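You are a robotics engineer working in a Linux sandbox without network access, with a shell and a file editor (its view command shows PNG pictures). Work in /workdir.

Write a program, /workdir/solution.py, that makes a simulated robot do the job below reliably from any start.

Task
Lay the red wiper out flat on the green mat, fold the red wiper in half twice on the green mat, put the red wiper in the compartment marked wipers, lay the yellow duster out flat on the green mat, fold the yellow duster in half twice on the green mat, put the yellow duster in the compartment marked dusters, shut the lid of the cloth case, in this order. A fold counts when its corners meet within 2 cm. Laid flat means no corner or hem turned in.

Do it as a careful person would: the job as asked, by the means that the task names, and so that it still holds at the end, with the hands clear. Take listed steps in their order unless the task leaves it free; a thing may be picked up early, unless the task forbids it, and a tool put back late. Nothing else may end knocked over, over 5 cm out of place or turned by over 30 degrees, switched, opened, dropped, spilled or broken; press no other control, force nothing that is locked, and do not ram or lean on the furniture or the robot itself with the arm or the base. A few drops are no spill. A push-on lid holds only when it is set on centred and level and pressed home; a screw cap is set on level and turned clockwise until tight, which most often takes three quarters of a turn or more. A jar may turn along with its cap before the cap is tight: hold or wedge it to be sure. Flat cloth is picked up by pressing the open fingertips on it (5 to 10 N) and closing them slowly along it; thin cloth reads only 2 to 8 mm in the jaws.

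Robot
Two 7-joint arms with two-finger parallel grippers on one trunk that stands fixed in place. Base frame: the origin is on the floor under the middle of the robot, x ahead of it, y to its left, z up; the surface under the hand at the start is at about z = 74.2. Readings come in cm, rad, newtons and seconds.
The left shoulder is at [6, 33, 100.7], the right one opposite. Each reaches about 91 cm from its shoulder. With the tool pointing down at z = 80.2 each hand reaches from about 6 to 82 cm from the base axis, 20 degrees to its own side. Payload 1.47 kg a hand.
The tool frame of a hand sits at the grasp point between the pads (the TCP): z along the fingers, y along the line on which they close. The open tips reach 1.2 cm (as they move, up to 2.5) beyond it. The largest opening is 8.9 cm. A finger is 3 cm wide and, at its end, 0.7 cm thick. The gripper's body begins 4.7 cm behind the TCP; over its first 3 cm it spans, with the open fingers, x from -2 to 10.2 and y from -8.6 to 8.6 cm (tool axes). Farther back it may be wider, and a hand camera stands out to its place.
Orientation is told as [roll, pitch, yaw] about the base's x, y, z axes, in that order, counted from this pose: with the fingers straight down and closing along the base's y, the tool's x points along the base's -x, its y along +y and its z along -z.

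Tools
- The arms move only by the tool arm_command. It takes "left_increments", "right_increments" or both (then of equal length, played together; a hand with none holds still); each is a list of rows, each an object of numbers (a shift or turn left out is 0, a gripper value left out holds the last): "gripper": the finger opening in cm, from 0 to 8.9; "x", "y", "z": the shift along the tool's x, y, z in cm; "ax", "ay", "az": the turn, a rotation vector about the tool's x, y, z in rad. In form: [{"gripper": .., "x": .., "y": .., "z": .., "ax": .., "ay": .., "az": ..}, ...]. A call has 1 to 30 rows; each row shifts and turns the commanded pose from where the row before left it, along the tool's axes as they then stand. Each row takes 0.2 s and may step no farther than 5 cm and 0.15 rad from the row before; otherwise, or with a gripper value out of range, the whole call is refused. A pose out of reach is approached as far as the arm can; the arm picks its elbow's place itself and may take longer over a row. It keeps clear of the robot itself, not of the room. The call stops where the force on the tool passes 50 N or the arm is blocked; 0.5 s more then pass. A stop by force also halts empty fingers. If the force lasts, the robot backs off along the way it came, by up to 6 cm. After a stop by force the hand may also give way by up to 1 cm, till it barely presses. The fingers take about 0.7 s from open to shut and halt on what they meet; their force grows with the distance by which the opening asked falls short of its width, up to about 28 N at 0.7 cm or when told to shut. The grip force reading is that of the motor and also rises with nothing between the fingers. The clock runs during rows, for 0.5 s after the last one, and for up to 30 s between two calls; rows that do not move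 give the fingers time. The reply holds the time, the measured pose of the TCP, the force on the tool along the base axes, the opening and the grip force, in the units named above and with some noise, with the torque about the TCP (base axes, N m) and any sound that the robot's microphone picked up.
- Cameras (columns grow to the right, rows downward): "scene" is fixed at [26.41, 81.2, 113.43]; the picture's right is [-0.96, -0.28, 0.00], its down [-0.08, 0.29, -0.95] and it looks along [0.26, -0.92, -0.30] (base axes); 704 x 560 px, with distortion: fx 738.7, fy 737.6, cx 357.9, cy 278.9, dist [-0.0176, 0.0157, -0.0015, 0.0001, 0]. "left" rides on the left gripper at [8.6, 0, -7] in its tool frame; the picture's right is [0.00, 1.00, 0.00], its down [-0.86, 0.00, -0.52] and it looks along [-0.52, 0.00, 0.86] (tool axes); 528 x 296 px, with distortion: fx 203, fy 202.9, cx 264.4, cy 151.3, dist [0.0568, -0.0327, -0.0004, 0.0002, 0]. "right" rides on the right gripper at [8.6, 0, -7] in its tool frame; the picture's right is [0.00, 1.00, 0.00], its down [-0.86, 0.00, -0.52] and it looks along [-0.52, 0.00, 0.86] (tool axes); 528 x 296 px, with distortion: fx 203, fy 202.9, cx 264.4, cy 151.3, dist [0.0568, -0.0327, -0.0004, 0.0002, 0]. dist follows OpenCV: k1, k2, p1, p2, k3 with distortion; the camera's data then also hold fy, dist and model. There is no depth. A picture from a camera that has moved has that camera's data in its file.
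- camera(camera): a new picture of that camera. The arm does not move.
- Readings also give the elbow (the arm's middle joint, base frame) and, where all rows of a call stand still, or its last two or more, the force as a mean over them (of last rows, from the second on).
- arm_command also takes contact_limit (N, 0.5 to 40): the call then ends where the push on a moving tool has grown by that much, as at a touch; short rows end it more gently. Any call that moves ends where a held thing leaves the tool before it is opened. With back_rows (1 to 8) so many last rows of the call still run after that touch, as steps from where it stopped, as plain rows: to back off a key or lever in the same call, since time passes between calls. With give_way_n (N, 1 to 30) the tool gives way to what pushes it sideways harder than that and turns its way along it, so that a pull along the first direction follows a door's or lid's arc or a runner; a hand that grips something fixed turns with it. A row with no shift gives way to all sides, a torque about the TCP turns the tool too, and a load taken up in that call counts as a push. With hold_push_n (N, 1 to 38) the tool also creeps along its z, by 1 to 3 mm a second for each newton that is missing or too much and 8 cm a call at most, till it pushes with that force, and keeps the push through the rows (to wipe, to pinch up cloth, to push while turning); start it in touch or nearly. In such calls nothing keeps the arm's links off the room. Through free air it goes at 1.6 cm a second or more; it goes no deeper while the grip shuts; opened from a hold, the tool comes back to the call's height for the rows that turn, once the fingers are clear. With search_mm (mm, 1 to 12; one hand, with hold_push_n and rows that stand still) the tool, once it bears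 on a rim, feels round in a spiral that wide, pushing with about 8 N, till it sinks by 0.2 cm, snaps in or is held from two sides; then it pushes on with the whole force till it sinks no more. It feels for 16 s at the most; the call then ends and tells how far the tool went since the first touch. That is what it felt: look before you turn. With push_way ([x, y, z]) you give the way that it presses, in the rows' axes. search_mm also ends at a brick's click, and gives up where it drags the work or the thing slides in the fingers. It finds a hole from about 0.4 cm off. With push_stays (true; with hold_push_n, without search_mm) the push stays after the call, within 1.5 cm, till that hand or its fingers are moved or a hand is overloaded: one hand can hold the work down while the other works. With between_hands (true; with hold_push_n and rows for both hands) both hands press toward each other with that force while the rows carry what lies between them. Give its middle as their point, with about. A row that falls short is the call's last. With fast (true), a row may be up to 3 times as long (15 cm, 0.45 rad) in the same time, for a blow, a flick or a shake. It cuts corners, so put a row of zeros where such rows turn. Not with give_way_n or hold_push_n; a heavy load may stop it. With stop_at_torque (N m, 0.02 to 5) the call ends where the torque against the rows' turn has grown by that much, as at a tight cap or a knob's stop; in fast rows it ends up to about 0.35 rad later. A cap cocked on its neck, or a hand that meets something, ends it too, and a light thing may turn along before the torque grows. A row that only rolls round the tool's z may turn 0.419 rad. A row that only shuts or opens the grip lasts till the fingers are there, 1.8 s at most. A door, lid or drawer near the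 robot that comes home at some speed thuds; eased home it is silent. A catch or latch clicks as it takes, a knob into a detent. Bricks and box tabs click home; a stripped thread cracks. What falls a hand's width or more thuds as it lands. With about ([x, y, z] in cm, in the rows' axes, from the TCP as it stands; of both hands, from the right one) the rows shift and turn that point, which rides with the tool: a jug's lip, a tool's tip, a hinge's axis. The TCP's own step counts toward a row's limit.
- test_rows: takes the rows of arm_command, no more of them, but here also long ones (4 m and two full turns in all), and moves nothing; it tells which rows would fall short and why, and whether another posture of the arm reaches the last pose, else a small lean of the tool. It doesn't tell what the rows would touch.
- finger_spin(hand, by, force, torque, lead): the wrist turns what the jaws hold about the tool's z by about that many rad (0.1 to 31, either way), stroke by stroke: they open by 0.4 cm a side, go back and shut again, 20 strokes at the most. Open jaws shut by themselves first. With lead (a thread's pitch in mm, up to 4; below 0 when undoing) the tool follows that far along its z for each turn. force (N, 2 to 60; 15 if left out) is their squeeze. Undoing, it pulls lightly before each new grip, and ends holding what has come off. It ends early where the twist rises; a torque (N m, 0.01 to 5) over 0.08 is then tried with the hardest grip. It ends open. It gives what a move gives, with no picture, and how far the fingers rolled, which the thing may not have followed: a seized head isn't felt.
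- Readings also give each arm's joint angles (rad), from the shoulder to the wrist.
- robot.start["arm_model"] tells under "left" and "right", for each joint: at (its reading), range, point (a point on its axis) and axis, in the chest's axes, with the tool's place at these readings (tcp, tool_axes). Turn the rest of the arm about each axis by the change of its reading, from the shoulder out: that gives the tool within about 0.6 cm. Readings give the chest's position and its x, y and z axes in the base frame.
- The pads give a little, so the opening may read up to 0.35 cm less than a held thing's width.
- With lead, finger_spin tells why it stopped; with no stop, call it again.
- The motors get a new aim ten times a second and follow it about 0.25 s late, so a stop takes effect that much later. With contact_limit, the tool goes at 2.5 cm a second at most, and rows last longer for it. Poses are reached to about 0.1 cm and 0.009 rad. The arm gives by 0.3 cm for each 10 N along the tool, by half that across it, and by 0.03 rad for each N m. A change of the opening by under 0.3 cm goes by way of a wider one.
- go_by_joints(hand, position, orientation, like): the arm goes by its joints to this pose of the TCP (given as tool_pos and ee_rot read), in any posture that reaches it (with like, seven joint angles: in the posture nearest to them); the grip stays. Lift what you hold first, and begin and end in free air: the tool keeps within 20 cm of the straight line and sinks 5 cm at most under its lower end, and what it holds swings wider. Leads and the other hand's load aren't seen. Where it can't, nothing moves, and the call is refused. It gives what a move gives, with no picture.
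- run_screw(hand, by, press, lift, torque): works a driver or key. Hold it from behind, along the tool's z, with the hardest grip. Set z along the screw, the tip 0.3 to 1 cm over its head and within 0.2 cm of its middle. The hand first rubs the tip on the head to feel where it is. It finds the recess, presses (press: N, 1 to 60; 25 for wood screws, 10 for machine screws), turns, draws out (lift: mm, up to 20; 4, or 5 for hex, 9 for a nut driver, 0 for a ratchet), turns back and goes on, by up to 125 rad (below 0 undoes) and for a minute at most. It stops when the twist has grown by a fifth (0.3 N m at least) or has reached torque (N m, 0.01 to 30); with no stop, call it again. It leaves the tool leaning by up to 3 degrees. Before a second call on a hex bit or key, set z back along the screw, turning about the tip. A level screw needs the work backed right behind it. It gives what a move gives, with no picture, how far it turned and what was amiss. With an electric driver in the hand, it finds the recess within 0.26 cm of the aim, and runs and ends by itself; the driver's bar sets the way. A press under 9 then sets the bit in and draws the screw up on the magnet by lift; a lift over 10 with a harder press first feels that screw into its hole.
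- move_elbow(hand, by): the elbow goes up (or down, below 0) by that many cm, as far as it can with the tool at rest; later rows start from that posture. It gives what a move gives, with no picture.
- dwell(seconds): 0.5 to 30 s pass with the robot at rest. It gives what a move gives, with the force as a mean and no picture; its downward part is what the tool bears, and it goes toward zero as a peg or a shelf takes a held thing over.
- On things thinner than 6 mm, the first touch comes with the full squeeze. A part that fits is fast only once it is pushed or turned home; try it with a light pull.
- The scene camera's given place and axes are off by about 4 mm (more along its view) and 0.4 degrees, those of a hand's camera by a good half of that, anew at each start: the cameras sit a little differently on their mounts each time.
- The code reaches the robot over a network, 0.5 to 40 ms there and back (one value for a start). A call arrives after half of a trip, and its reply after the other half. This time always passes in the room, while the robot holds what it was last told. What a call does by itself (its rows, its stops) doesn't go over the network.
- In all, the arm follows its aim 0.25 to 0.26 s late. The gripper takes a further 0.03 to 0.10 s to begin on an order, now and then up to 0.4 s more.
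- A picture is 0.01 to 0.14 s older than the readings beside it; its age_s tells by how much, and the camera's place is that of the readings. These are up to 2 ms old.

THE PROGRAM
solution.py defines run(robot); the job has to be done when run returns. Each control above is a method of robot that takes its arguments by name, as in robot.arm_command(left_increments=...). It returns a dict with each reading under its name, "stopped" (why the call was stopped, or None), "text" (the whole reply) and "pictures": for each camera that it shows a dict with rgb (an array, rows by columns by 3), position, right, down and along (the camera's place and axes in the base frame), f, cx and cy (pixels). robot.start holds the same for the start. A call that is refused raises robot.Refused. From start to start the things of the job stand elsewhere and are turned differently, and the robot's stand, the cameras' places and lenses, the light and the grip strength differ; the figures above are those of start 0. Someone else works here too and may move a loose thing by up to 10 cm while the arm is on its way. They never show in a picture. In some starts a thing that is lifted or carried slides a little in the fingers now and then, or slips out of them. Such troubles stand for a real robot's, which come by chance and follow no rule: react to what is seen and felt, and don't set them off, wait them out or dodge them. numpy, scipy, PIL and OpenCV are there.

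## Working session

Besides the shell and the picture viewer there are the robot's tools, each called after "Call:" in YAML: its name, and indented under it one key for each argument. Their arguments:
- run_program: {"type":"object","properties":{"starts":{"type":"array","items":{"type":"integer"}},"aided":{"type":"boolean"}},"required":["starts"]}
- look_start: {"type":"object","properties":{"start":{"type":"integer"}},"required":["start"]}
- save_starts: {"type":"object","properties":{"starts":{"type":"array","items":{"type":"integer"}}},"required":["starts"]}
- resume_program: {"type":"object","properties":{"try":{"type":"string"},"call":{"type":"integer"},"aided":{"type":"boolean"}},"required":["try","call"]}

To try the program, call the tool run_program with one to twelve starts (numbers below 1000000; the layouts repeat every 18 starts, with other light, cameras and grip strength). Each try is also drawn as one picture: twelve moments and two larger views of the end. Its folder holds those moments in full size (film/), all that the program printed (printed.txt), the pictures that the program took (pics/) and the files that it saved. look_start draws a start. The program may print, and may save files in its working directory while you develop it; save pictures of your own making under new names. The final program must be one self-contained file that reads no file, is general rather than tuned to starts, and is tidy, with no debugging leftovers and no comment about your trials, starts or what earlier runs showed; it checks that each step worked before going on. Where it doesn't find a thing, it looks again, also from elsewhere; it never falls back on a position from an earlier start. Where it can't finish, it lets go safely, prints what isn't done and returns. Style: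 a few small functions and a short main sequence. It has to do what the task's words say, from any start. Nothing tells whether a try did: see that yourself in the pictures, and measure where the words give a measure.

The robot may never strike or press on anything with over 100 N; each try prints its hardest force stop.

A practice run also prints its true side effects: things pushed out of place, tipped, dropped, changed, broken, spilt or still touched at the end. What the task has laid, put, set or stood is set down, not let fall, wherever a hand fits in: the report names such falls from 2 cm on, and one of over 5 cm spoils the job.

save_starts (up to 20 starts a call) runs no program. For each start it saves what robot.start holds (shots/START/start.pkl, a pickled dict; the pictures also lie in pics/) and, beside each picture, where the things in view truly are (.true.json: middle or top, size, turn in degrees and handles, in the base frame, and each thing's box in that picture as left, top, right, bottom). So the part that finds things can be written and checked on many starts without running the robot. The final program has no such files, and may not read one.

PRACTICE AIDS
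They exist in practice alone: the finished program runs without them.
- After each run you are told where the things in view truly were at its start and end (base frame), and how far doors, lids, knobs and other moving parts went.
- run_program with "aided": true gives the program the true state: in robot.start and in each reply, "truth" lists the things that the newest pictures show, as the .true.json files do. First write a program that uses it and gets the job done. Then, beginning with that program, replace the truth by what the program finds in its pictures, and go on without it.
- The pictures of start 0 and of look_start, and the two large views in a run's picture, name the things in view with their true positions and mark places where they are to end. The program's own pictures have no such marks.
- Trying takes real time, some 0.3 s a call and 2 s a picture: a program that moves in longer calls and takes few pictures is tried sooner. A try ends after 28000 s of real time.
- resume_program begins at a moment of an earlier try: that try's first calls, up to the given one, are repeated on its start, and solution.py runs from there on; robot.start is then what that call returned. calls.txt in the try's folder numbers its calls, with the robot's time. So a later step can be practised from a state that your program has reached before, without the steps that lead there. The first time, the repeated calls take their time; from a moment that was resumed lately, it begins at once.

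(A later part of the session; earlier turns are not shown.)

```bash
cd /workdir; sed -n 276,338p src/c_cloth.py; cat src/spy.py; cat dev/x8.py; cat dev/x9.py
```

```text
# ---------------------------------------------------------------- laying out

def work_spot(mat, slack):
    """The place nearest to both arms among those within a slack of the mat's middle."""
    return np.clip([50.0, -2.0], mat - slack, mat + slack)


def fetch(rig, mat, cloth, z):
    """Lifts the cloth by its middle from where it lies, at a height, and sets it down on the mat."""
    hand = "left" if cloth.middle[1] > 0 else "right"
    grasp = Grasp(aim(hand, cloth.seat(cloth.middle, Y, PINCH), z, np.pi), 0)
    hover(rig, {hand: grasp.pose}, PINCH, 7, CLEAR)
    rig.move({hand: [grasp.pose]}, contact_limit=6)
    stroke(rig, {hand: grasp}, PINCH, 0, PRESS)
    rig.grip([hand], 0)
    goal = pose(work_spot(mat + [0, 10], 5), TABLE + 4.5, grasp.pose[3])
    rig.move({hand: [shifted(grasp.pose, z=32), shifted(goal, z=30), shifted(goal, 8 * Y)]}, 15)
    rig.grip([hand], PINCH)


def draw_out(rig, mat, cloth, last_hold):
    """Draws the heap out over the mat by a tip, which the left hand keeps; gives its grasp and the way it went."""
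    corners = sorted(cloth.corners(), key=lambda c: 6 * abs(c.angle - np.pi / 2) - np.linalg.norm(c.point - last_hold))
    grasps = [g for c in corners for g in grasps_at("left", cloth.seat(c.point + 4.6 * c.inward, c.inward, 4.8), c.inward)
              if g.pose[0] + max(9, -12 * np.cos(g.pose[3])) < mat[0] + 33]
    if not grasps:
        fetch(rig, mat, cloth, PINCH_Z)
        raise Trouble("the cloth was out of the left hand's reach")
    first, direction = grasps[0], way(0.7)
    end = np.array([64.5, np.clip(mat[1] + 15, 9, 14)])
    last_hold[:] = first.pose[:2]
    pick(rig, {"left": first}, 4.8)
    last_hold[:] = end
    heading = bearing(direction) + np.pi / 2
    track = [pose(end - 38 * s * direction, TABLE + TIP + 1.5 + 38.5 * s, heading) for s in (1, 0.75, 0.5, 0.25, 0)]
    rig.move({"left": [shifted(rig.where("left"), z=22)] + track}, 20, grip=0)
    return first, direction


def second_hold(rig, colour, first, direction):
    """Takes the drawn-out cloth in the right hand too, at the corner that lies farthest to the side; gives both grasps."""
    check_hold(rig, ["left"])
    first, options = Grasp(rig.where("left"), first.side), []
    end = first.pose[:2]
    kite = Outline(rig.look_down(end - 20 * direction + [4, -10], 46), colour, TABLE + 0.3)
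    for corner in kite.corners(widest=2.8) if kite.found else []:
        apart, inward = np.linalg.norm(corner.point - end), kite.inward(corner.point, end)
        cost, pair = best_pair([first], grasps_at("right", kite.seat(corner.point, inward, PINCH), inward))
        if apart > 19 and pair:
            cost += abs(apart - 25) / 4 + 2 * abs(corner.angle - np.pi / 2) - abs(cross(direction, corner.point - end)) / 3
            options.append((cost, pair))
    if not options:
        raise Trouble("the cloth offers no second hold")
    pair = cheapest(options)[1]
    pick(rig, {"right": pair["right"]})
    return pair


def trailing_side(cloth, ahead, holds):
    """Grasps at the ends of the stretch of outline that looks most like a whole side and was laid down first."""
    corners, options = cloth.corners(), []


# ================================================================ development hooks
import os, glob, builtins, traceback
START = int(os.getcwd().split('start')[-1].split('_')[0]) if 'start' in os.getcwd() else -1
STRIP_DIR = [1.05]
def snap(rig, hand, name):
    log('SNAP', name); rig.look(hand)
def _r(x):
    if isinstance(x, (np.ndarray, float, np.floating)): return np.round(np.asarray(x, float), 2).tolist()
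    if isinstance(x, (tuple, list)): return [_r(y) for y in x]
    if isinstance(x, Outline):
        d = way(STRIP_DIR[0]) if 330 < x.area < 520 else X
        fr = x.ends(d); skew = np.linalg.norm(fr[0,0]-fr[1,1]) - np.linalg.norm(fr[0,1]-fr[1,0])
        return f'area={x.area:.0f} whole={x.whole} mid={_r(x.middle)} short={x.shortages(X).max():.1f}/{x.shortages(Y).max():.1f} size={_r(np.r_[x.lengths(d), x.lengths(leftward(d))])} blunt={len(x.blunt_corners())} flaw={x.flaw():.2f} skew={skew:.2f}'
    if isinstance(x, dict): return {k: _r(v) for k, v in x.items()}
    return x
def log(*a):
    with open('log.txt', 'a') as f: builtins.print(*[_r(x) for x in a], file=f)
def print(*a):
    log('PRINT', *a)
    if a[0].startswith(('Done', 'Giving')): builtins.print(a[0][:150])
class Spy:
    def __init__(self, robot):
        self.r = robot; self.start = robot.start; self.Refused = robot.Refused; self.n = 0; self.t0 = time.time(); self.truth = {}
    def __getattr__(self, name):
        def call(**kw):
            try: r = getattr(self.r, name)(**kw)
            except self.Refused as e:
                log('REFUSED', name, str(e)[:200]); raise
            self.n += 1
            for t in r.get('truth') or []: self.truth[t['name']] = t
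            if name == 'camera':
                log(f'#{self.n} pic', max(glob.glob('pics/*.png'), key=lambda f: int(f[5:].split('_')[0])), *([] if kw['camera'] == 'scene' else [Rig.where(RIG, kw['camera']), RIG.opening(kw['camera'])]))
            elif 'time_s' in r:
                hs = [h for h in HANDS if h + '_increments' in kw or kw.get('hand') == h] or HANDS
                log(f"#{self.n} t={r['time_s']} real={time.time()-self.t0:.0f}", '' if name == 'arm_command' else name, *[f"{h[0]}:{r[h+'_tool_pos']} f={r[h+'_ft_force']} w={r[h+'_gripper_width']} q={np.round(r[h+'_joint angles'],1).tolist()} ez={r[h+'_elbow'][2]:.0f}".replace(', ', ',') for h in hs], str(r['stopped'] or '')[:110], *[l for l in r['text'].split('\n') if 'sound' in l or 'short' in l or 'heard' in l])
            return r
        return call
def _wrap(name, enter):
    f = globals()[name]
    def g(*a, **k):
        if enter: log('>>', name + (f"{'+-'[int(a[2].sum() < 0)]}{'xy'[int(a[2][1] != 0)]}{a[3]:.0f}" if name == 'drag' else ''))
        out = f(*a, **k)
        if not enter: log('==', name, out, *([(t['centre'], t['yaw']) for t in [RIG.robot.truth.get('cloth case')] if t] if name == 'fit_case' else []))
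        if name == 'calibrate': STRIP_DIR[0] = strip_place(a[1])[1]
        if name == 'calibrate': log('MOUNT', json.dumps(RIG.mounts['right'].tolist()), a[1], RIG.robot.truth.get('green mat', {}).get('top'))
        return out
    g.__name__ = name; globals()[name] = g
import json
for _n in 'find_cloth fit_case find_mat is_shut'.split(): _wrap(_n, False)
for _n in 'calibrate carry_case draw_out lay_out drag iron fetch lay_flat fold_first fold_second fold_down take_packet stow swing_lid shut_lid put_away'.split(): _wrap(_n, True)
def closeup(rig, colour, packet, z):
    sense = 1 if colour == 'red' else -1
    fr = packet.frame(); tip = fr[np.argmax(fr @ [-sense, -1])]
    log('CLOSE', tip, z)
    rig.look_down(tip + [2 * sense, 2], 19, LOW if z < TABLE + 0.8 else CLEAR, np.pi if sense < 0 else 2 * np.pi)
    rig.rise(['right'], 22)
_find_cloth = find_cloth
def find_cloth(rig, colour, spot, distance, height=LOW, z=TABLE + 0.3):
    out = _find_cloth(rig, colour, spot, distance, height, z)
    if (distance == 26 or z > TABLE + 0.8) and out.area < 330 and np.linalg.norm(out.middle - spot) < 4:
        with suppress(Trouble): closeup(rig, colour, out, z)
    return out
_init = Rig.__init__
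def _rig_init(self, robot):
    global RIG
    RIG = self; _init(self, Spy(robot))
Rig.__init__ = _rig_init
_run = run
def run(robot):
    try: (experiment if 'experiment' in globals() else _run)(robot)
    except Exception:
        log('CRASH', traceback.format_exc()); builtins.print(traceback.format_exc()[-300:])

_check_hold = check_hold
def check_hold(rig, hands):
    log('JAWS', [rig.opening(h) for h in hands]); _check_hold(rig, hands)
_find_hems = find_hems
def find_hems(*a):
    out = _find_hems(*a); log('HEMS', *out); return out
_press = press
def press(rig, hands):
    _press(rig, hands); snap(rig, 'right', 'o'); PRESSED.append(1)
PRESSED = []
_pinch_up = pinch_up
def pinch_up(rig, *a):
    try: _pinch_up(rig, *a)
    finally:
        if PRESSED: PRESSED.clear(); snap(rig, 'right', 'd')

VARIANT = {}
class Late(Exception): pass
_lay_out = lay_out
def lay_out(rig, *a):
    if time.time() - rig.robot.t0 > 3150: raise Late()
    return _lay_out(rig, *a)
KINDS = [("Z", 0.85, 0.45), ("P", 1.15, 0.35), ("Y", 1.05, 0.35), ("H", 1.15, 0.35)]
def experiment(robot):
    rig = Rig(robot)
    rig.retreat()
    mat, home = persist(rig, survey)
    case = home.copy()
    colour, sense = (("red", 1), ("yellow", -1))[START % 2]
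    park_case(rig, mat, case)
    persist(rig, calibrate, mat)
    i = ORDER.index(START)
    spot, k = mat + [0.0, 38.0], i
    with suppress(Late):
        while time.time() - rig.robot.t0 < 3100:
            try:
                cloth = lay_flat(rig, mat, colour, spot, sense)
                spot = mat
                VARIANT.update(zip(("name", "bared", "lean"), KINDS[k % len(KINDS)])); log('VARIANT', VARIANT)
                strip = fold_first(rig, mat, colour, cloth)
                k += 1
                packet = fold_second(rig, mat, colour, strip, sense)
                if np.abs(np.array([packet.lengths(X), packet.lengths(Y)]) - 15).max() < 1.0:
                    if 2850 < time.time() - rig.robot.t0 < 3150:
                        return stow(rig, mat, case, colour, packet, sense)
                    place = np.clip([47.5, 10.0], mat - 11.5, mat + 11.5)
                    take_packet(rig, packet, sense, LOW)
                    pair = Pair(rig)
                    pair.carry([(place - sense * 5 * X, 19.5)], 0.0, 8)
                    pair.lay(place, 0.0, sense, [(a, b - 0.4) for a, b in STOW_TRACK], 7)
                    packet = find_packet(rig, colour, place, LOW, TABLE + 0.6)
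            except Trouble as e:
                log('FAILED', e); rig.retreat()
                if abs(wrapped(case[2] + np.pi / 2)) > 0.3: return
ORDER = [0, 1, 2, 3, 4, 7, 8, 9, 10, 13, 14, 15]

class Late(Exception): pass
_lay_out = lay_out
def lay_out(rig, *a):
    if time.time() - rig.robot.t0 > 8400: raise Late()
    return _lay_out(rig, *a)
```

```bash
cd /workdir; cat src/a_core.py
```

```text
"""Lays out, folds and stows the red wiper and the yellow duster, and shuts the cloth case.

The case is parked beside the mat while a cloth is worked on, fetched for loading, and put back at the end.
Each fold is made by pinching the cloth's midline at both ends, letting the halves hang and laying them down.
Lengths are in cm, angles in rad, forces in N.
"""
import time
from collections import namedtuple
from contextlib import suppress
from itertools import product

import cv2
import numpy as np
from scipy.ndimage import gaussian_filter, gaussian_filter1d, minimum_filter1d
from scipy.optimize import least_squares, minimize
from scipy.spatial.distance import cdist
from scipy.spatial.transform import Rotation

HANDS = ("left", "right")
SHOULDER = {"left": np.array([6.0, 33.0, 100.7]), "right": np.array([6.0, -33.0, 100.7])}
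REST = {"left": np.array([48.0, 50.0]), "right": np.array([48.0, -52.0])}
LEAST_TURN = {"left": -0.2, "right": 0.3}   # where each wrist's full circle begins, from the arm's own direction
TOOL_DOWN = np.diag([-1.0, 1.0, -1.0])
TABLE = 74.2          # height of the work surface
TIP = 2.5             # the shut fingertips reach this far beyond the TCP
LOW = TABLE + 14      # TCP height that clears cloth
CLEAR = TABLE + 34    # TCP height that clears the open lid
CELL = 0.2            # size of a cell of the table maps
ORIGIN = np.array([10.0, -95.0])
MAP_SHAPE = (500, 880)
LOOKOUTS = np.array([[64.0, -5], [64, -35], [55, 30], [45, -55], [40, -10], [50, 55]])

Corner = namedtuple("Corner", "point inward angle")
Grasp = namedtuple("Grasp", "pose side")   # side: the sign of the tool's y toward the finger that moves, 0 for both


class Trouble(Exception):
    """A step has failed and can be tried again."""


# ---------------------------------------------------------------- geometry

def unit(v):
    return np.asarray(v, float) / max(np.linalg.norm(v), 1e-9)


def cross(a, b):
    return a[..., 0] * b[..., 1] - a[..., 1] * b[..., 0]


def way(angle):
    return np.array([np.cos(angle), np.sin(angle)])


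def leftward(v):
    return np.array([-v[1], v[0]])


def bearing(v):
    return float(np.arctan2(v[1], v[0]))


def wrapped(angle):
    return (angle + np.pi) % (2 * np.pi) - np.pi


def level(points, z):
    """Points of the table's plan, put at a height."""
    return np.concatenate([points, np.full((*points.shape[:-1], 1), z)], -1)


def pose(xy, z, heading, lean=(0.0, 0.0)):
    """A hand's pose: the TCP, the way its camera faces, and the way (and angle) its fingers lean."""
    return np.array([xy[0], xy[1], z, heading, lean[0], lean[1]], float)


def shifted(p, xy=(0.0, 0.0), z=0.0):
    return p + pose(xy, z, 0)


def axes(p):
    return (Rotation.from_rotvec([p[5], -p[4], 0]) * Rotation.from_euler("z", p[3])).as_matrix() @ TOOL_DOWN


def pose_of(place, frame, rough_heading):
    """The pose with these tool axes, its heading counted so that it lies near a rough one."""
    lean = unit(frame[:2, 2]) * np.arccos(np.clip(-frame[2, 2], -1, 1))
    upright = Rotation.from_rotvec([-lean[1], lean[0], 0]).as_matrix() @ frame
    return pose(place, place[2], rough_heading + wrapped(bearing(-upright[:2, 0]) - rough_heading), lean)


def tips(opening):
    """How far the fingertips reach beyond the TCP."""
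    return 5.5 * np.cos(np.arcsin(opening / 11 - 0.149)) - 3.0


def outward(hand, xy):
    return unit(np.asarray(xy)[:2] - SHOULDER[hand][:2])


def twist(hand, p):
    """How far the wrist is turned from the middle of its range."""
    return p[3] - bearing(outward(hand, p)) - LEAST_TURN[hand] - np.pi


def aim(hand, xy, z, heading, lean=(0.0, 0.0)):
    """A pose with its heading counted so that it lies within the wrist's range."""
    p = pose(xy, z, heading, lean)
    p[3] += wrapped(twist(hand, p)) - twist(hand, p)
    return p


def stretch(hand, p):
    """Distance from the shoulder to the wrist; the arm spans 64.8 cm."""
    along, to_shoulder = axes(p)[:, 2], SHOULDER[hand] - p[:3]
    wrist = p[:3] - 24.7 * along + 7.6 * unit(to_shoulder - along * (to_shoulder @ along))
    return np.linalg.norm(wrist - SHOULDER[hand])


def within_reach(hand, p):
    """The pose, turned no farther than the wrist allows and leaning as little as the arm's length demands."""
    p = p.copy()
    p[3] += np.clip(twist(hand, p), -3.0, 3.0) - twist(hand, p)
    for _ in range(40):
        if stretch(hand, p) > (63.6 if p[2] < LOW else 62.5):
            p[4:] += 0.025 * outward(hand, p)
    return p


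def farthest(y, span):
    """The greatest x at which the hands can work upright on the table, a span apart on both sides of a y."""
    return SHOULDER["left"][0] + np.sqrt(70.8 ** 2 - (SHOULDER["left"][1] + abs(y) - span / 2) ** 2)


def cheapest(options):
    """The (cost, choice) with the least cost."""
    return min(options, key=lambda option: option[0], default=(np.inf, None))


# ---------------------------------------------------------------- seeing

def to_cells(xy):
    return (np.asarray(xy) - ORIGIN) / CELL


def from_cells(cells):
    return np.asarray(cells) * CELL + ORIGIN


def opened(mask, size):
    return cv2.morphologyEx(mask.astype(np.uint8), cv2.MORPH_OPEN, np.ones((size, size)))


def grown(mask, size):
    return cv2.dilate(mask.astype(np.uint8), np.ones((size, size))) > 0


def remounted(camera, error):
    """A camera's data after a small turn about its own axes and a shift along them."""
    names = ("right", "down", "along")
    frame = np.array([camera[name] for name in names])
    turned = Rotation.from_rotvec(error[:3]).as_matrix().T @ frame
    return {**camera, **dict(zip(names, turned)), "position": camera["position"] + error[3:] @ frame}


def on_plane(camera, pixels, z):
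    """The points of the level plane at height z that show at these pixels."""
    lens = np.array([[camera["f"], 0, camera["cx"]], [0, camera["fy"], camera["cy"]], [0, 0, 1]])
    rays = cv2.undistortPoints(np.float64(pixels)[:, None], lens, np.float64(camera["dist"]))[:, 0]
    rays = rays @ [camera["right"], camera["down"]] + camera["along"]
    return camera["position"][:2] + rays[:, :2] * (z - camera["position"][2]) / np.minimum(rays[:, 2:], -0.05)


class View:
    """One picture of a hand's camera, sorted into colours, with the camera's geometry."""

    def __init__(self, picture):
        self.camera = dict(picture)
        self.rgb = rgb = cv2.GaussianBlur(np.asarray(picture["rgb"], np.float32), (3, 3), 0.6) + 4
        warm, cool = np.log(rgb[..., 0] / rgb[..., 1]), np.log(rgb[..., 2] / rgb[..., 1])
        pale = (np.hypot(warm, cool) < 0.22) & (rgb.min(-1) > 110)
        if pale.sum() > 2000:
            warm, cool = warm - np.median(warm[pale]), cool - np.median(cool[pale])
        self.colour = {"red": (warm > 0.27) & (cool > -0.45) & (warm > -1.2 * cool),
                       "yellow": (cool < -0.6) & (warm > -0.25) & (warm < 0.5),
                       "green": (warm < -0.25) & (cool > -0.5) & (cool < -0.03),
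                       "blue": (cool - warm > 0.18) & (cool > 0) & (warm < 0) & (rgb[..., 0] < 105),
                       "pale": (np.hypot(warm, cool) < 0.15) & (rgb.min(-1) > 80)}
        _, parts = cv2.connectedComponents(opened((rgb.max(-1) < 95) & (np.hypot(warm, cool) < 0.17), 5))
        self.clear = ~grown(np.isin(parts, parts[-3][parts[-3] > 0]), 9)   # not hidden by the fingers

    def pixels(self, points):
        """Where points show in the picture, and whether the lens takes them in at all."""
        c = self.camera
        d = np.asarray(points, np.float32) - np.float32(c["position"])
        depth = np.maximum(d @ np.float32(c["along"]), 0.01)
        x, y = d @ np.float32(c["right"]) / depth, d @ np.float32(c["down"]) / depth
        k1, k2, p1, p2, k3 = map(float, c["dist"])
        r2 = np.minimum(x * x + y * y, 2.4)
        bend = 1 + r2 * (k1 + r2 * (k2 + r2 * k3))
        u = c["f"] * (x * bend + 2 * p1 * x * y + p2 * (r2 + 2 * x * x)) + c["cx"]
        v = c["fy"] * (y * bend + p1 * (r2 + 2 * y * y) + 2 * p2 * x * y) + c["cy"]
        return np.stack([u, v], -1).astype(np.float32), r2 < 2.4

    def sample(self, image, points):
        """An image of this camera, read off at a grid of points in the room."""
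        uv, seen = self.pixels(points)
        uv[~seen] = -9
        return cv2.remap(np.float32(image), uv, None, cv2.INTER_LINEAR)

    def from_above(self, image, z=TABLE):
        """An image of this camera, laid on the level plane at height z as a table map."""
        return self.sample(image, level(from_cells(np.moveaxis(np.indices(MAP_SHAPE), 0, -1)), z))


# ---------------------------------------------------------------- moving

def row_between(a, b, grip=None):
    frame = axes(a)
    step = [*(frame.T @ (b[:3] - a[:3])), *Rotation.from_matrix(frame.T @ axes(b)).as_rotvec()]
    row = dict(zip(("x", "y", "z", "ax", "ay", "az"), map(float, step)))
    return row if grip is None else {**row, "gripper": float(grip)}


def resting(hand):
    return aim(hand, REST[hand], CLEAR + 2, np.pi)


def route(here, goal, height):
    """The poses by which a hand gets to a goal, keeping above a height on its way across."""
    floor = max(height, goal[2]) if np.linalg.norm(goal[:2] - here[:2]) > 3 else goal[2]
    return [shifted(here, z=max(floor - here[2], 0)), shifted(goal, z=floor - goal[2]), goal]


class Rig:
    """The two arms, moved through poses given in the base frame."""

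    def __init__(self, robot):
        self.robot = robot
        self.state = robot.start
        self.mounts = {h: np.zeros(6) for h in HANDS}   # how each camera sits, against its given place

    def where(self, hand):
        place = np.array(self.state[hand + "_tool_pos"], float)
        frame = Rotation.from_euler("xyz", self.state[hand + "_ee_rot"]).as_matrix() @ TOOL_DOWN
        roll = self.state[hand + "_joint angles"][6] * (1 if hand == "left" else -1)
        return pose_of(place, frame, bearing(outward(hand, place)) + np.pi + roll)

    def opening(self, hand):
        return self.state[hand + "_gripper_width"]

    def holds(self, hand):
        return 0.1 < self.opening(hand) < 1.6

    def command(self, rows, **options):
        """Runs rows; tells whether they ran to their end, which only an expected touch may prevent."""
        self.state = self.robot.arm_command(**{h + "_increments": r for h, r in rows.items()}, **options)
        if self.state["stopped"] and "contact_limit" not in options:
            raise Trouble(f"a move was stopped ({self.state['stopped']})")
        return not self.state["stopped"]

    def move(self, paths, speed=23.0, grip=None, **options):
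        """Moves the hands together through their lists of poses; tells whether they got to the end."""
        knots = {h: np.vstack([self.where(h)] + [within_reach(h, p) for p in path]) for h, path in paths.items()}
        legs = np.abs(np.diff(np.stack(list(knots.values())), axis=1))
        beats = np.maximum(np.linalg.norm(legs[..., :3], axis=-1) / (0.2 * speed),
                           (legs[..., 3] + np.linalg.norm(legs[..., 4:], axis=-1)) / 0.145).max(0)
        clock = np.concatenate([[0], np.cumsum(np.maximum(np.ceil(beats - 0.01), 1))])
        for first in range(0, int(clock[-1]), 30):
            ticks = np.arange(first, min(first + 30, clock[-1]) + 1)
            tracks = {h: np.stack([np.interp(ticks, clock, k) for k in knot.T], 1) for h, knot in knots.items()}
            if not self.command({h: [row_between(a, b, grip) for a, b in zip(t, t[1:])] for h, t in tracks.items()}, **options):
                return False
            for hand, track in tracks.items():
                miss = self.where(hand) - track[-1]
                if np.linalg.norm(miss[:3]) > 1.5 or abs(miss[3]) > 0.3:
                    raise Trouble(f"the {hand} arm fell short")
        return True

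    def rise(self, hands, by, speed=23.0, **options):
        return self.move({h: [shifted(self.where(h), z=by)] for h in hands}, speed, **options)

    def grip(self, hands, opening):
        self.command({h: [{"gripper": opening}] for h in hands})

    def travel(self, goals, height=LOW, grip=None):
        """Moves hands to their goals, keeping above a height. A hand that has no goal and holds nothing goes to rest."""
        idle = {h: resting(h) for h in HANDS if not self.holds(h)}
        self.move({h: route(self.where(h), goal, height) for h, goal in {**idle, **goals}.items()}, grip=grip)

    def look(self, hand):
        time.sleep(0.3)
        return View(remounted(self.robot.camera(camera=hand)["pictures"][hand], self.mounts[hand]))

    def look_down(self, xy, distance, height=LOW, heading=np.pi):
        """Brings a hand's camera over a spot of the table and takes a picture."""
        eye = "left" if xy[1] > 16 else "right"
        for hand in HANDS:
            if abs(self.state[hand + "_joint angles"][0]) > 1.1 and not self.holds(hand):
                self.travel({})
                self.straighten(hand)
        self.travel({eye: aim(eye, xy + 5.7 * way(heading), TABLE + distance - 9.5, heading, -0.35 * way(heading))}, height)
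        if self.opening(eye) < 8:
            self.grip([eye], 8.9)
        return self.look(eye)

    def straighten(self, hand):
        """Brings an arm to rest in the plain elbow-up posture, if its shoulder is wound up or its elbow overstretched."""
        joints = self.state[hand + "_joint angles"]
        if abs(joints[0]) > 0.8 or joints[3] < 0.6:
            with suppress(self.robot.Refused):
                self.state = self.robot.go_by_joints(hand=hand, position=resting(hand)[:3].tolist(), orientation=[0, 0, np.pi],
                                                     like=[0, 0.3, 0, 1.5, 0, 1.3, -0.4])

    def retreat(self):
        """Sets down whatever the hands hold, lets go, parts the hands and takes them to rest."""
        holders = [h for h in HANDS if self.holds(h)]
        with suppress(Trouble):
            if holders:
                self.rise(holders, min(0, TABLE + 4.2 - min(self.where(h)[2] for h in holders)), contact_limit=14)
        with suppress(Trouble):
            self.command({h: [{"gripper": float(np.clip(self.opening(h), 2.5, 8.9))}] for h in HANDS})
        with suppress(Trouble):
            raised = {h: shifted(self.where(h), z=max(CLEAR - self.where(h)[2], 0)) for h in HANDS}
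            gap = (raised["left"] - raised["right"])[:2]
            apart = unit(gap) * max(34 - np.linalg.norm(gap), 0) / 2
            self.move({h: [raised[h], shifted(raised[h], side * apart)] for h, side in zip(HANDS, (1, -1))})
        for sidestep, hand in product((0, 8), HANDS):
            with suppress(Trouble):
                here = self.where(hand)
                if np.linalg.norm(here - resting(hand)) > 2:
                    self.move({hand: route(shifted(here, sidestep * unit([55, 0] - here[:2])), resting(hand), CLEAR)})
            self.straighten(hand)


def persist(rig, step, *arguments, tries=10):
    """Does a step, and begins it again when it fails."""
    for left in reversed(range(tries)):
        try:
            return step(rig, *arguments)
        except Trouble as trouble:
            if not left:
                raise
            print(f"{step.__name__}: {trouble}; trying again")
            rig.retreat()
```

```bash
cd /workdir; sed -n 262,277p src/c_cloth.py; cat dev/pm2.py; cat dev/corner.py; cat dev/corner2.py; cat dev/fake.py | head -80
```

```text
    def bring(self, goal, angle, heights, speed):
        """Lifts the cloth to the first height, and turns it on its way to a goal, which it reaches at the second."""
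        shares = np.array([0, 0.33, 0.67, 1])
        self.carry([(self.centre + (goal - self.centre) * s, np.interp(s, [0, 0.5], heights)) for s in shares],
                   self.angle + (angle - self.angle) * shares, speed)

    def lay(self, goal, angle, sense, track, speed=9.0):
        """Lays the hanging halves down, trailing, along a track of (distance past the goal, height), and lets the fold tip over."""
        ahead = sense * way(angle)
        self.carry([(goal + past * ahead, height) for past, height in track], angle, speed)
        self.rig.grip(HANDS, 1.8)
        past, height = track[-1]
        self.rig.move(self.paths([(goal + (past + 2.2) * ahead, height + up) for up in (2.2, 10)], angle), 8)


import sys,glob,json,pickle; A=sys.argv[1:]
exec(open('/workdir/dev/cl.py').read().split("if __name__")[0]); exec(open('/workdir/src/b_case.py').read()); exec(open('/workdir/src/c_cloth.py').read())
def collect(run):
  out=[]
  for d in sorted(glob.glob(f'/workdir/runs/{run}_*'),key=lambda d:int(d.split('start')[1])):
    L=open(d+'/log.txt').read().split('\n'); st=d.split('start')[1]; mount=np.zeros(6); step=''
    for i,l in enumerate(L):
        if l.startswith('MOUNT'): mount=np.array(json.loads(re.search(r'\[.*?\]',l).group(0)))
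        if l.startswith('>>') and (l!='>> fold_down' or step!='fold_second'): step=l[3:]
        if l.startswith('PRINT the'): step=''
        if l.startswith('== find_cloth') and step in('fold_second','take_packet') and float(re.search(r'area=(\d+)',l).group(1))<262:
            pics=[re.match(r'#(\d+) pic (\S+)',x) for x in L[max(i-12,0):i]]; k=[j for j,x in enumerate(L[max(i-12,0):i]) if x.startswith('CLOSE')]
            pics=[p for p in pics[:k[-1] if k else None] if p]
            if not pics: continue
            f=f'{d}/{pics[-1].group(2)}'; v=View(remounted(load(f),mount*('right' in f)))
            mid=np.array(eval(re.search(r'mid=(\[.*?\])',l).group(1))); z=TABLE+(.6 if step=='fold_second' else 1.0)
            c,o=min([(c,Outline(v,c,z)) for c in('red','yellow')],key=lambda o:np.linalg.norm(o[1].middle-mid) if o[1].found else 99)
            if o.found: out.append((f'{st}#{pics[-1].group(1)}',step,c,o,v,f,z))
  return out
def show(v,c,z,R,sc):
    s=np.arange(R,-R,-1/sc); P=np.dstack([c[0]+s[:,None]+0*s[None],c[1]+s[None]+0*s[:,None],np.full((len(s),len(s)),z)])
    im=np.dstack([v.sample(v.camera['rgb'][...,i],P) for i in range(3)]); g=im.mean(-1,keepdims=True); return np.uint8(np.clip(im+1.6*(g-cv2.GaussianBlur(g,(0,0),sc*.4)[...,None]),0,255)).copy()
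if __name__=='__main__':
    T=[]
    for id_,step,c,o,v,f,z in collect(A[0]):
        if (step=='fold_second')!=(A[1]=='mat'): continue
        box=max(cv2.minAreaRect(np.float32(o.edge))[1])
        if box>17.6: continue
        ang=o.bends(0.75)[0]; sharp=o.edge[(ang==minimum_filter1d(ang,5,mode='wrap'))&(ang<2.3)]; sense=1 if c=='red' else -1
        sp=[]
        for side in (1,-1):
            P=sharp[(((sharp-o.middle)*[-sense,side])>[-2,0]).all(1)]; sp.append(cdist(P,P).max() if len(P) else -1)
        im=show(v,o.middle,z,10,11)
        for p in sharp: cv2.circle(im,tuple(int(x) for x in ((10-(p-o.middle))*11)[::-1]),3,(255,255,255))
        cv2.putText(im,f'{id_} {box:.1f} {sp[0]:.1f} {sp[1]:.1f}',(3,12),0,.42,(0,255,0) if o.is_square(SIDE/2) else (255,255,255)); T.append(im)
    grid(T,7,'/workdir/dev/m.png')
# corner.py RUN : the right finger's low corner against the hems, in the 'o' snaps
import sys,glob,json,pickle; A=sys.argv[1:]
exec(open('/workdir/dev/cl.py').read().split("if __name__")[0])
R=[]
for d in sorted(glob.glob(f'/workdir/runs/{A[0]}_*'),key=lambda d:int(d.split('start')[1])):
    L=open(d+'/log.txt').read().split('\n'); st=d.split('start')[1]; mount=np.zeros(6); colour='red'; npa=0; H=[]
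    for i,l in enumerate(L):
        if l.startswith('MOUNT'): mount=np.array(json.loads(re.search(r'\[.*?\]',l).group(0)))
        if l.startswith('>> fold_second'): H=[]
        if l.startswith('HEMS'): H.append([float(x) for x in l.split()[1:]])
        if l=='SNAP o':
            m=re.match(r'#(\d+) pic (\S+) (\[.*\]) (\S+)',L[i+1]); p=np.array(eval(m.group(3))); w=float(m.group(4))
            v=View(remounted(load(f'{d}/{m.group(2)}'),mount)); F=axes(p)
            c=p[:3]+F@[1.5,0,tips(w)]; inw=way(p[3]); sc=30
            dep=np.arange(-1.5,2.5,1/sc); t=np.arange(-3.3,3.3,1/sc)
            P=level(c[:2]+dep[:,None,None]*inw+t[:,None]*leftward(inw),TABLE+0.12)
            im=np.dstack([v.sample(v.camera['rgb'][...,k],P) for k in range(3)])
            colour=max(('red','yellow'),key=lambda k:v.sample(v.colour[k],P).sum())
            tint=im[...,0]-im[...,1]*0.8; mid=np.abs(t)<1.8; tt=tint[:,mid].mean(1); lo,hi=np.median(tt[:15]),np.median(tt[60:75])
            edge=dep[np.argmax(tt>(lo+hi)/2)]
            g=im.mean(-1,keepdims=True); im=im+1.2*(g-cv2.GaussianBlur(g,(0,0),sc*.3)[...,None]); im=np.uint8(np.clip(im,0,255)).copy()
            for k in (-1,0,1,2): cv2.line(im,(0,int((k+1.5)*sc)),(20 if k==0 else 6,int((k+1.5)*sc)),(255,255,255))
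            jaws=[eval(x[5:]) for x in L[i:i+9] if x.startswith('JAWS')][:1]
            fs=[eval(re.findall(r'f=(\[.*?\])',x)[-1]) for x in (L[i-1],L[i+2])]; q=eval(re.findall(r'q=(\[.*?\])',L[i+2])[-1])
            w1=float(re.findall(r'w=(\S+)',L[i+2])[-1]); p1=np.array(eval(re.search(r'r:(\[.*?\])',L[i+2]).group(1)))
            nxt=[x for x in L[i:i+60] if x.startswith(('>> stow','PRINT'))][0]
            res='good' if nxt.startswith('>>') else 'jaws' if 'jaws' in nxt else 'pack' if 'packet' in nxt else 'stop'
            dp=[f'{d}/'+L[j+1].split()[2] for j in range(i,i+12) if L[j]=='SNAP d']
            R.append(dict(id=f'{st}#{m.group(1)}',colour=colour,H=H,edge=edge,cz=c[2]-TABLE,fs=fs,q=q,w1=w1,mv=[(p1-p[:3])[:2]@inw,(p1-p[:3])[:2]@leftward(inw),(p1-p[:3])[2]],J=jaws[0][1] if jaws else 0,res=res,im=im,lean=np.hypot(*p[4:]),o=f'{d}/{m.group(2)}',d=dp[0] if dp else None))
pickle.dump(R,open(f'/workdir/dev/corner{A[0]}.pkl','wb'))
for colour in ('red','yellow'):
    S=sorted([r for r in R if r['colour']==colour],key=lambda r:r['edge']); T=[]
    for r in S:
        print(colour[0],r['id'],'edge=%.2f b=%.2f n=%d cz=%.2f lean=%.2f'%(r['edge'],r['H'][-1][1],len(r['H']),r['cz'],r['lean']),'F=%.0f,%.0f'%(r['fs'][0][2],r['fs'][1][2]),'mv',np.round(r['mv'],2),'w',r['w1'],r['J'],r['res'])
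        im=r['im'].copy(); cv2.putText(im,f"{r['id']} {r['J']} {r['res']}",(22,12),0,.42,(255,255,255) if r['res']!='good' else (0,255,0)); T.append(im)
    grid(T,8,f'/workdir/dev/m_{colour}.png')
import pickle,numpy as np,sys,cv2
from scipy.ndimage import gaussian_filter1d as gf
R=pickle.load(open(f'/workdir/dev/corner{sys.argv[1]}.pkl','rb')); sc=30
dep=np.arange(-1.5,2.5,1/sc); t=np.arange(-3.3,3.3,1/sc)
im2=np.full((640,1300,3),255,np.uint8); rows=[]
for r in R:
    im=r['im'].astype(float); red=im[...,0]; ref=np.median(red[70:100,80:120])
    tipd=[];ed=[];hm=[]
    for s in (-1,1):
        cols=(s*t>1.55)&(s*t<1.95); tt=(im[...,0]-0.8*im[...,1])[:,cols].mean(1); lo=np.median(tt[:12]); k=np.argmax(tt>lo+0.45*(np.percentile(tt,70)-lo)); ed.append(dep[k])
        c2=(s*t>2.2)&(s*t<2.7); prof=red[:,c2].mean(1); top_=k+np.argmax(prof[k:k+14]); tipd.append(dep[top_+np.argmax(prof[top_:]<0.45*prof[top_])])
        d=gf(np.log(red[:,cols].mean(1)+5),2,order=2); d[:k+9]=-9; d[k+55:]=-9; hm.append(dep[d.argmax()])
    tip=np.mean(tipd); r['inset']=tip-np.mean(ed); r['margin']=np.min(hm)-tip; r['bt']=np.mean(hm)-np.mean(ed)
    b=r['H'][-1][1]; rows.append((r['colour'][0],r['id'],tip,r['inset'],r['inset']-0.4*b,b,r['bt'],r['margin'],r['J'],r['res']))
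    c={'good':(0,160,0),'jaws':(255,0,0),'pack':(255,150,0),'stop':(0,0,0)}[r['res']]
    cv2.circle(im2,(int(r['margin']*500+200+650*(r['colour']=='yellow')),int(600-r['inset']*500)),6,c,-1)
for k in (0,650):
    for v in (0,.25,.5,.75): cv2.line(im2,(int(200+k+v*500),0),(int(200+k+v*500),640),(200,200,200)); cv2.line(im2,(0,int(600-v*500)),(1300,int(600-v*500)),(200,200,200))
cv2.imwrite('/workdir/dev/m.png',im2[...,::-1])
import collections
S=collections.defaultdict(list)
for x in rows: S[x[1][:4],x[0]].append(x)
for k,v in S.items(): print(k,len(v),'tip %.2f inset-plan %.2f±%.2f  bt-b %.2f'%(np.median([x[2] for x in v]),np.median([x[4] for x in v]),np.std([x[4] for x in v]),np.median([x[6]-x[5] for x in v])))
for c in 'ry':
  for lo,hi in ((-1,0.05),(0.05,.2),(.2,.35),(.35,2)):
    v=[x for x in rows if x[0]==c and lo<=x[7]<hi]; print(c,lo,hi,sum(x[9]=='good' for x in v),len(v))
exec(open('/workdir/dev/load.py').read())
T=[]
for r in sorted([r for r in R if r['colour']=='yellow' and r['d']],key=lambda r:-r['margin'])[:24]:
    im=np.uint8(np.clip(load(r['d'])['rgb'][140:235,204:324].astype(float)*1.5,0,255)); im=cv2.resize(im,None,fx=2.2,fy=2.2,interpolation=cv2.INTER_CUBIC)
    cv2.putText(im,f"{r['id']} m{r['margin']:.2f} i{r['inset']:.2f} {r['w1']}>{r['J']} {r['res']}",(2,200),0,.38,(255,255,255) if r['res']!='good' else (0,255,0)); T.append(im)
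grid(T,6,'/workdir/dev/m.png')
# kinematic stand-in: runs the fold/stow steps with ideal outlines, prints extreme stretch/twist and the least gap between the hands
import sys
src=''.join(open(f'/workdir/src/{f}.py').read() for f in ('a_core','b_case','c_cloth')); exec(src)
VARIANT={}
class Fake:
    class Refused(Exception): pass
    def __init__(s):
        s.p={h:resting(h) for h in HANDS}; s.w={h:8.9 for h in HANDS}; s.start=s.state(); s.reset()
    def reset(s): s.ext=[99,0,0,99]
    def state(s):
        d={'stopped':None}
        for h,p in s.p.items():
            d[h+'_tool_pos']=p[:3].tolist(); d[h+'_ee_rot']=Rotation.from_matrix(axes(p)@TOOL_DOWN).as_euler('xyz').tolist()
            d[h+'_joint angles']=[0,0,0,1.5,0,1,(p[3]-bearing(outward(h,p))-np.pi)*(1 if h=='left' else -1)]; d[h+'_gripper_width']=max(s.w[h],.3); d[h+'_ft_force']=[0,0,max(0,(TABLE+(2.9 if h=='right' else 2.7)-p[2])*33)]; d[h+'_grip_force']=0
        return d
    def body(s,h):
        p=s.p[h]; F=axes(p); B=[([0,0,1],1.7),([0,0,-6],3),([10,0,-8],2),([-3.5,0,-11],2),([0,0,-13],3.8),([0,0,-19],4),([0,0,-25],4.5)]
        pts=[(p[:3]+F@np.array(b),r) for b,r in B]; w=pts[-1][0]; u=unit(SHOULDER[h]-w)
        return pts+[(w+u*k+[0,0,max(k-7,0)*.5],4.5) for k in (7,13,19)]
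    def arm_command(s,**kw):
        n=max(len(kw.get(h+'_increments',[])) for h in HANDS); assert n<=30
        for i in range(n):
            for h in HANDS:
                if h+'_increments' not in kw: continue
                r=kw[h+'_increments'][i]; p=s.p[h]; F=axes(p); v=[r.get(k,0) for k in 'xyz']; a=[r.get(k,0) for k in ('ax','ay','az')]
                assert np.linalg.norm(v)<=5 and np.linalg.norm(a)<=.15,(v,a)
                s.p[h]=q=pose_of(p[:3]+F@v,F@Rotation.from_rotvec(a).as_matrix(),p[3]); s.w[h]=r.get('gripper',s.w[h])
                s.ext[:3]=min(s.ext[0],stretch(h,q)),max(s.ext[1],stretch(h,q)),max(s.ext[2],abs(twist(h,q)))
            s.ext[3]=min(s.ext[3],min(np.linalg.norm(a-b)-r-q for a,r in s.body('left') for b,q in s.body('right')))
        return s.state()
def box(c,a,b,th=0):
    o=Outline.__new__(Outline); t=np.linspace(0,1,120,endpoint=False)[:,None]; C=np.array([[-a,-b],[a,-b],[a,b],[-a,b]])/2@np.array([way(th),leftward(way(th))])+c
    o.edge=np.vstack([p+(q-p)*t for p,q in zip(C,np.roll(C,-1,0))]); o.middle=np.array(c,float); o.area=a*b; o.found=o.whole=True; o.cover=cv2.fillPoly(np.zeros(MAP_SHAPE,np.uint8),[np.int32(to_cells(o.edge)[:,::-1]+.5)],1)>0; return o
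def find_cloth(rig,colour,spot,distance,height=LOW,z=0):
    rig.look_down(spot,distance,height)
    return box(spot,14.75,29.6,strip_place(mat)[1]) if distance==38 else box(spot,14.9,14.9)
Rig.look=lambda s,h:None
log=snap=lambda *a:None
HEMS=[0]
def find_hems(*a):
    HEMS[0]+=1; return 0.0,(0.0 if HEMS[0]%2 else 0.9)
Rig.holds=lambda s,h:s.robot.w[h]<1
def move_case(rig,mat,case,goal): case[:3]=goal; rig.travel({})
def find_case(rig,case): return case
if __name__=='__main__':
  for m in [(58.8,-14),(43.8,11),(43.8,-14),(48.8,-4),(53.8,1)]:
    for k in (0,1):
        VARIANT.update(name='PH'[k],bared=1.9,lean=(0.35,.45)[k]); sense=1-2*k
        mat=np.array(m,float); f=Fake(); rig=Rig(f); out=[]
        strip=fold_first(rig,mat,'red',box(work_spot(mat,4.5),29.6,29.6)); out.append(np.round(f.ext,1)); f.reset()
        pk=fold_second(rig,mat,'red',strip,sense); out.append(np.round(f.ext,1)); f.reset()
        rig.retreat()
        stow(rig,mat,np.array([0,0,0,1.9]),'red',pk,sense); out.append(np.round(f.ext,1)); f.reset(); rig.retreat()
        print(m,k,*out)
```

```bash
cd /workdir; cat src/b_case.py
```

```text
# ---------------------------------------------------------------- the mat and the case

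MAT_HALF = 21.2
CASE_HALF = np.array([9.7, 19.2])   # half its depth (front to hinge) and half its length
CASE_HEIGHT = 4.5
HINGE = np.array([9.9, 4.7])        # from the middle of the foot: backward, up
LID = 20.9
LID_OPEN = np.radians(110)
FORK = 5.8                          # the opening with which the fingers straddle the lid


def find_mat(views):
    """The middle of the green mat, or None unless the pictures show all of its sides."""
    points = from_cells(np.argwhere(opened(sum(v.from_above(v.colour["green"]) for v in views) > 0.6, 7)))
    if len(points) * CELL ** 2 > 300:
        low, high = np.percentile(points, 0.1, axis=0), np.percentile(points, 99.9, axis=0)
        if np.abs((high - low) / 2 - MAT_HALF).max() < 1.5:
            return (low + high) / 2


def mat_border(view, mat):
    """The picture's points where the mat meets the bare table."""
    green, near_table = opened(view.colour["green"], 3), grown(view.colour["pale"], 7) & view.clear
    steps = [np.argwhere((np.diff(green, axis=a) != 0) & np.delete(near_table, 0, a)) + 0.5 * np.eye(2)[a] for a in (0, 1)]
    pixels = np.vstack(steps)[:, ::-1]
    pixels = pixels[np.abs(pixels[:, 0] - view.camera["cx"]) < 0.9 * view.camera["f"]]
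    return pixels[np.abs(np.abs(on_plane(view.camera, pixels, TABLE) - mat).max(1) - MAT_HALF) < 1.5]


def calibrate(rig, mat):
    """Finds how the right camera really sits, and the mat's exact place, from pictures taken with the hand turned three ways."""
    rig.mounts["right"] = np.zeros(6)
    views = [rig.look_down(mat + [0, side], 44, CLEAR, turn) for side, turn in
             ((min(-10, -16 - mat[1]), 1.9), (-2, np.pi), (min(8, 5 - mat[1]), 4.7))]
    borders = [(v.camera, mat_border(v, mat)) for v in views]
    if min(len(pixels) for _, pixels in borders) < 150:
        raise Trouble("too little of the mat is to be seen")

    def misfit(x):
        points = np.vstack([on_plane(remounted(camera, x[:6]), pixels, TABLE) for camera, pixels in borders]) - x[6:8]
        off = np.abs(points @ np.column_stack([way(x[10]), leftward(way(x[10]))])) - x[8:10]
        return np.r_[off.max(1), 20 * x[:3], 0.3 * x[3:6]]

    fit = least_squares(misfit, np.r_[np.zeros(6), mat, MAT_HALF, MAT_HALF, 0], loss="soft_l1", f_scale=0.15).x
    rig.mounts["right"], mat[:] = fit[:6], fit[6:8]


def on_case(case, points):
    """Points (toward the hinge, along it, up) of a case (x, y, turn, angle of the lid), in the base frame."""
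    points, back = np.asarray(points, float), way(case[2])
    return np.concatenate([case[:2] + points[..., :1] * back + points[..., 1:2] * leftward(back),
                           TABLE - 0.1 + points[..., 2:]], -1)


def in_case(case, points):
    """Points of the table's plan, as distances toward the case's hinge and along it."""
    return (points - case[:2]) @ np.column_stack([way(case[2]), leftward(way(case[2]))])


def on_lid(angle, out, side):
    return np.array([HINGE[0] - out * np.cos(angle), side, HINGE[1] + out * np.sin(angle)])


def case_faces(angle):
    """The outlines of the case's foot, walls and lid, in its own frame."""
    ring = np.array([[-1, -1], [-1, 1], [1, 1], [1, -1]]) * CASE_HALF
    faces = [[[*p, 0] for p in ring]]
    faces += [[[*a, 0], [*b, 0], [*b, CASE_HEIGHT], [*a, CASE_HEIGHT]] for a, b in zip(ring, np.roll(ring, 1, 0))]
    faces += [[on_lid(angle, out, side * CASE_HALF[1]) for out, side in ((0, -1), (0, 1), (LID, 1), (LID, -1))]]
    faces = np.array(faces, float)
    share = np.linspace(0, 1, 6, endpoint=False)[:, None]
    return (faces[:, :, None] * (1 - share) + np.roll(faces, -1, 1)[:, :, None] * share).reshape(len(faces), -1, 3)


def case_evidence(view):
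    """+1 where the picture shows the case or what lies in it, -1 where it shows something else."""
    blue = opened(view.colour["blue"], 3)
    outlines, _ = cv2.findContours(blue, cv2.RETR_EXTERNAL, cv2.CHAIN_APPROX_SIMPLE)
    solid = cv2.drawContours(np.zeros_like(blue), outlines, -1, 1, -1) > 0
    other = view.colour["pale"] | view.colour["green"]
    return (np.where(solid, 1, np.where(other, -1, 0)) * view.clear).astype(np.float32)


def case_shadow(view, case):
    """The share of each pixel that a case would cover."""
    drawn = np.zeros(view.clear.shape, np.uint8)
    for outline in view.pixels(on_case(case, case_faces(case[3])))[0]:
        cv2.fillPoly(drawn, [np.int32(np.clip(outline, -2000, 2000) * 16)], 255, cv2.LINE_AA, 4)
    return drawn / np.float32(255)


def case_overlap(views, case):
    """The overlap, from 0 to 1, of a case standing there with the patch that the pictures show in its place."""
    both = either = 0
    for view in views:
        signs, drawn = case_evidence(view), case_shadow(view, case) > 0.5
        parts = cv2.connectedComponents(np.uint8(signs > 0))[1]
        patch = np.isin(parts, parts[drawn & (signs > 0)])
        both, either = both + (patch & drawn).sum(), either + (patch | drawn & (signs < 0)).sum()
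    return both / max(either, 3000)


def rough_cases(views, evidence, angle):
    """For every way that the case may be turned, its best place in a coarse search of the whole table."""
    body = [[a, b, 2.0] for a in (-8, 0, 8) for b in (-17, -8, 0, 8, 17)]
    spots = np.array(body + [on_lid(angle, out, b) for out in (9, 18) for b in (-17, -8, 0, 8, 17)])
    maps = {z: sum(v.from_above(e, TABLE + z) for v, e in zip(views, evidence)) for z in set(spots[:, 2])}
    places = np.stack(np.meshgrid(np.arange(34, 86, 1.5), np.arange(-70, 30, 1.5)), -1)
    for turn in np.radians(np.arange(0, 360, 10)):
        offsets = on_case(np.array([0, 0, turn]), spots)[:, :2]
        score = sum(maps[z][tuple(np.int32(to_cells(places + d)).transpose(2, 0, 1))] for d, z in zip(offsets, spots[:, 2]))
        yield np.array([*places.reshape(-1, 2)[gaussian_filter(score, 1.5).argmax()], turn, angle])


def fit_case(views, angle=LID_OPEN, overlap=0.93):
    """The case (x, y, turn, angle of the lid) with its lid near an angle, or None unless the pictures bear it out."""
    evidence = [case_evidence(v) for v in views]

    def misfit(case):
        return -sum(cv2.sumElems(case_shadow(view, case) * signs)[0] for view, signs in zip(views, evidence))

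    def refined(case, size, lid=0.0):
        simplex = case + np.vstack([np.zeros(4), np.diag([size, size, size / 20, -lid])])
        return minimize(misfit, case, method="Nelder-Mead", options={"initial_simplex": simplex, "xatol": size / 25, "fatol": 5}).x

    case = refined(min((refined(c, 3.0) for c in sorted(rough_cases(views, evidence, angle), key=misfit)[:4]), key=misfit), 0.8)
    swung = refined(refined(case, 2.0, angle / 8), 0.8, angle / 30)
    case = swung if swung[3] < angle - 0.06 else case
    seen = np.any([v.sample(v.clear, on_case(case, case_faces(angle)[:1])) > 0.5 for v in views], 0).mean()
    return case if case_overlap(views, case) > overlap and seen > 0.7 else None


def survey(rig):
    """Finds the mat and the case."""
    views = [View(rig.robot.start["pictures"][h]) for h in HANDS] + [rig.look_down(LOOKOUTS[0], 54, CLEAR)]
    for spot in LOOKOUTS[1:]:
        views.append(rig.look_down(spot, 54, CLEAR))
        mat, case = find_mat(views), fit_case(views)
        if mat is not None and case is not None:
            return mat, case
    raise Trouble("the mat or the case is not to be seen")


def find_case(rig, guess):
    """Looks for the open case where it is thought to be, then all over the table."""
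    views = []
    for spot in [guess[:2] + [4, 0], *LOOKOUTS]:
        views.append(rig.look_down(spot, 50, CLEAR))
        case = fit_case(views)
        if case is not None and np.linalg.norm(case[:2] - spot) > 12:
            case = fit_case([rig.look_down(case[:2] + [4, 0], 50, CLEAR)])
        if case is not None:
            return case
    raise Trouble("the open case is not to be seen")


def carry_case(rig, case, goal, turning_spot):
    """Lifts the case a little by its divider, turns it over a free spot and sets it down at the goal."""
    first, last = (aim("right", c[:2] + 2.0 * way(c[2]), TABLE + 4.4, c[2]) for c in (case, goal))
    rig.travel({"right": shifted(first, z=6)}, CLEAR, grip=2.8)
    if case_overlap([rig.look("right")], case) < 0.9 or not rig.move({"right": [first]}, contact_limit=8):
        raise Trouble("the case is no longer where it was seen")
    rig.grip(["right"], 0)
    rig.rise(["right"], 2.0, 5)
    if not rig.holds("right") or rig.state["right_ft_force"][2] > -4:
        raise Trouble("the case has not come up with the hand")
    stops = [pose(turning_spot, first[2], p[3]) for p in (first, last) if abs(last[3] - first[3]) > 0.4] + [last]
    rig.move({"right": [shifted(p, z=2.0) for p in stops]}, 12)
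    rig.move({"right": [shifted(last, z=-0.6)]}, contact_limit=14)
    rig.grip(["right"], 2.0)
    rig.rise(["right"], 7)


def move_case(rig, mat, case, goal):
    """Carries the case till it is seen to stand wide open at the goal. The array `case` follows its place."""
    for _ in range(6):
        case[:] = find_case(rig, case)
        if case[3] < LID_OPEN - 0.17:
            swing_lid(rig, mat, case, LID_OPEN + 0.11)
        elif np.linalg.norm(case[:2] - goal[:2]) < 2 and abs(wrapped(case[2] - goal[2])) < 0.2:
            return
        else:
            carry_case(rig, case, goal, np.array([max(mat[0], 50), mat[1] - 35]))
            case[:3] = goal
    raise Trouble("the case does not get to its place")


def lid_path(hand, case, last, side, slant, flip):
    """The poses by which the open fingers straddle the lid's front edge (side 0) or a side edge, and lead it to a last angle."""
    path = []
    for angle in np.linspace(case[3], last, 22):
        out, under = np.array([-np.cos(angle), 0, np.sin(angle)]), np.array([-np.sin(angle), 0, -np.cos(angle)])
        spot = on_lid(angle, LID - 3 * abs(side), side * CASE_HALF[1])
        finger = unit([0.7 * slant - 0.3, -side, -1] if side else [np.interp(angle, [0.3, 1.57], [0.9, 0]), slant, -1])
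        jaw = flip * unit(np.cross(out if side else [0, 1, 0], finger))
        spot -= np.interp(angle, [1.1, 1.57], [FORK / 2, 0]) * jaw * np.sign(jaw @ under)
        spot += (np.interp(angle, [0, 1.2], [1.4, 2.5]) - tips(FORK)) * finger
        place, frame = on_case(case, spot), Rotation.from_euler("z", case[2]).apply([np.cross(jaw, finger), jaw, finger]).T
        path.append(pose_of(place, frame, bearing(outward(hand, place)) + LEAST_TURN[hand] + np.pi))
    back, away = -6 * axes(path[0])[:, 2], 3.0 * (side * leftward(way(case[2])) if side else -way(case[2]))
    leaving = [shifted(path[-1], away, -1.5), shifted(path[-1], 1.3 * away, 4)] if last < 1 else []
    return [shifted(path[0], back[:2], back[2]), *path, *leaving]


def awkwardness(hand, mat, path):
    """How near a path takes the arm to its limits and to the other arm, and the hand to the table or the wall behind it."""
    hull = np.array([p[:3] + np.array([[11, 0, -7], [0, 7.5, -6], [0, -7.5, -6], [0, 0, -30]]) @ axes(p).T for p in path])
    spans, turn = [stretch(hand, p) for p in path], max(abs(twist(hand, p)) for p in path)
    crowding = 36 - np.linalg.norm(hull - SHOULDER[hand] * [1, -1, 1], axis=-1).min()
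    excess = [max(spans) - 61, 30 - min(spans), 10 * (turn - 2.4), crowding, TABLE + 2.5 - hull[..., 2].min(), hull[..., 0].max() - mat[0] - 31]
    return np.maximum(excess, 0).sum() + 0.3 * turn


def swing_lid(rig, mat, case, last):
    """Leads the lid to an angle between the open fingers."""
    plans = [(hand, lid_path(hand, case, last, side, slant, flip), 0.5 * abs(side) + abs(slant))
             for hand, side, slant, flip in product(HANDS, (0, 1, -1), (0, 0.5, -0.5, 1, -1), (1, -1))]
    hand, path = cheapest([(cost + awkwardness(hand, mat, path), (hand, path)) for hand, path, cost in plans])[1]
    rig.travel({hand: path[0]}, CLEAR, grip=FORK)
    if not (rig.move({hand: path[1:2]}, contact_limit=8) and rig.move({hand: path[2:]}, contact_limit=14)) or last > 1:
        back = -6 * axes(rig.where(hand))[:, 2]
        rig.move({hand: [shifted(rig.where(hand), back[:2], back[2])]}, 8)


def shut_lid(rig, mat, case):
    swing_lid(rig, mat, case, 0.1)
    if not is_shut(rig, case):
        case[:] = find_case(rig, case)
        raise Trouble("the lid is not shut")


def is_shut(rig, case):
    """Whether the case is seen with its lid down and no cloth showing."""
    view = rig.look_down(case[:2] + [4, 0], 50, CLEAR)
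    found = fit_case([view], angle=0.0, overlap=0.78)
    return found is not None and max(view.sample(view.colour[c], on_case(found, case_faces(0.0))).mean() for c in ("red", "yellow")) < 0.05
```

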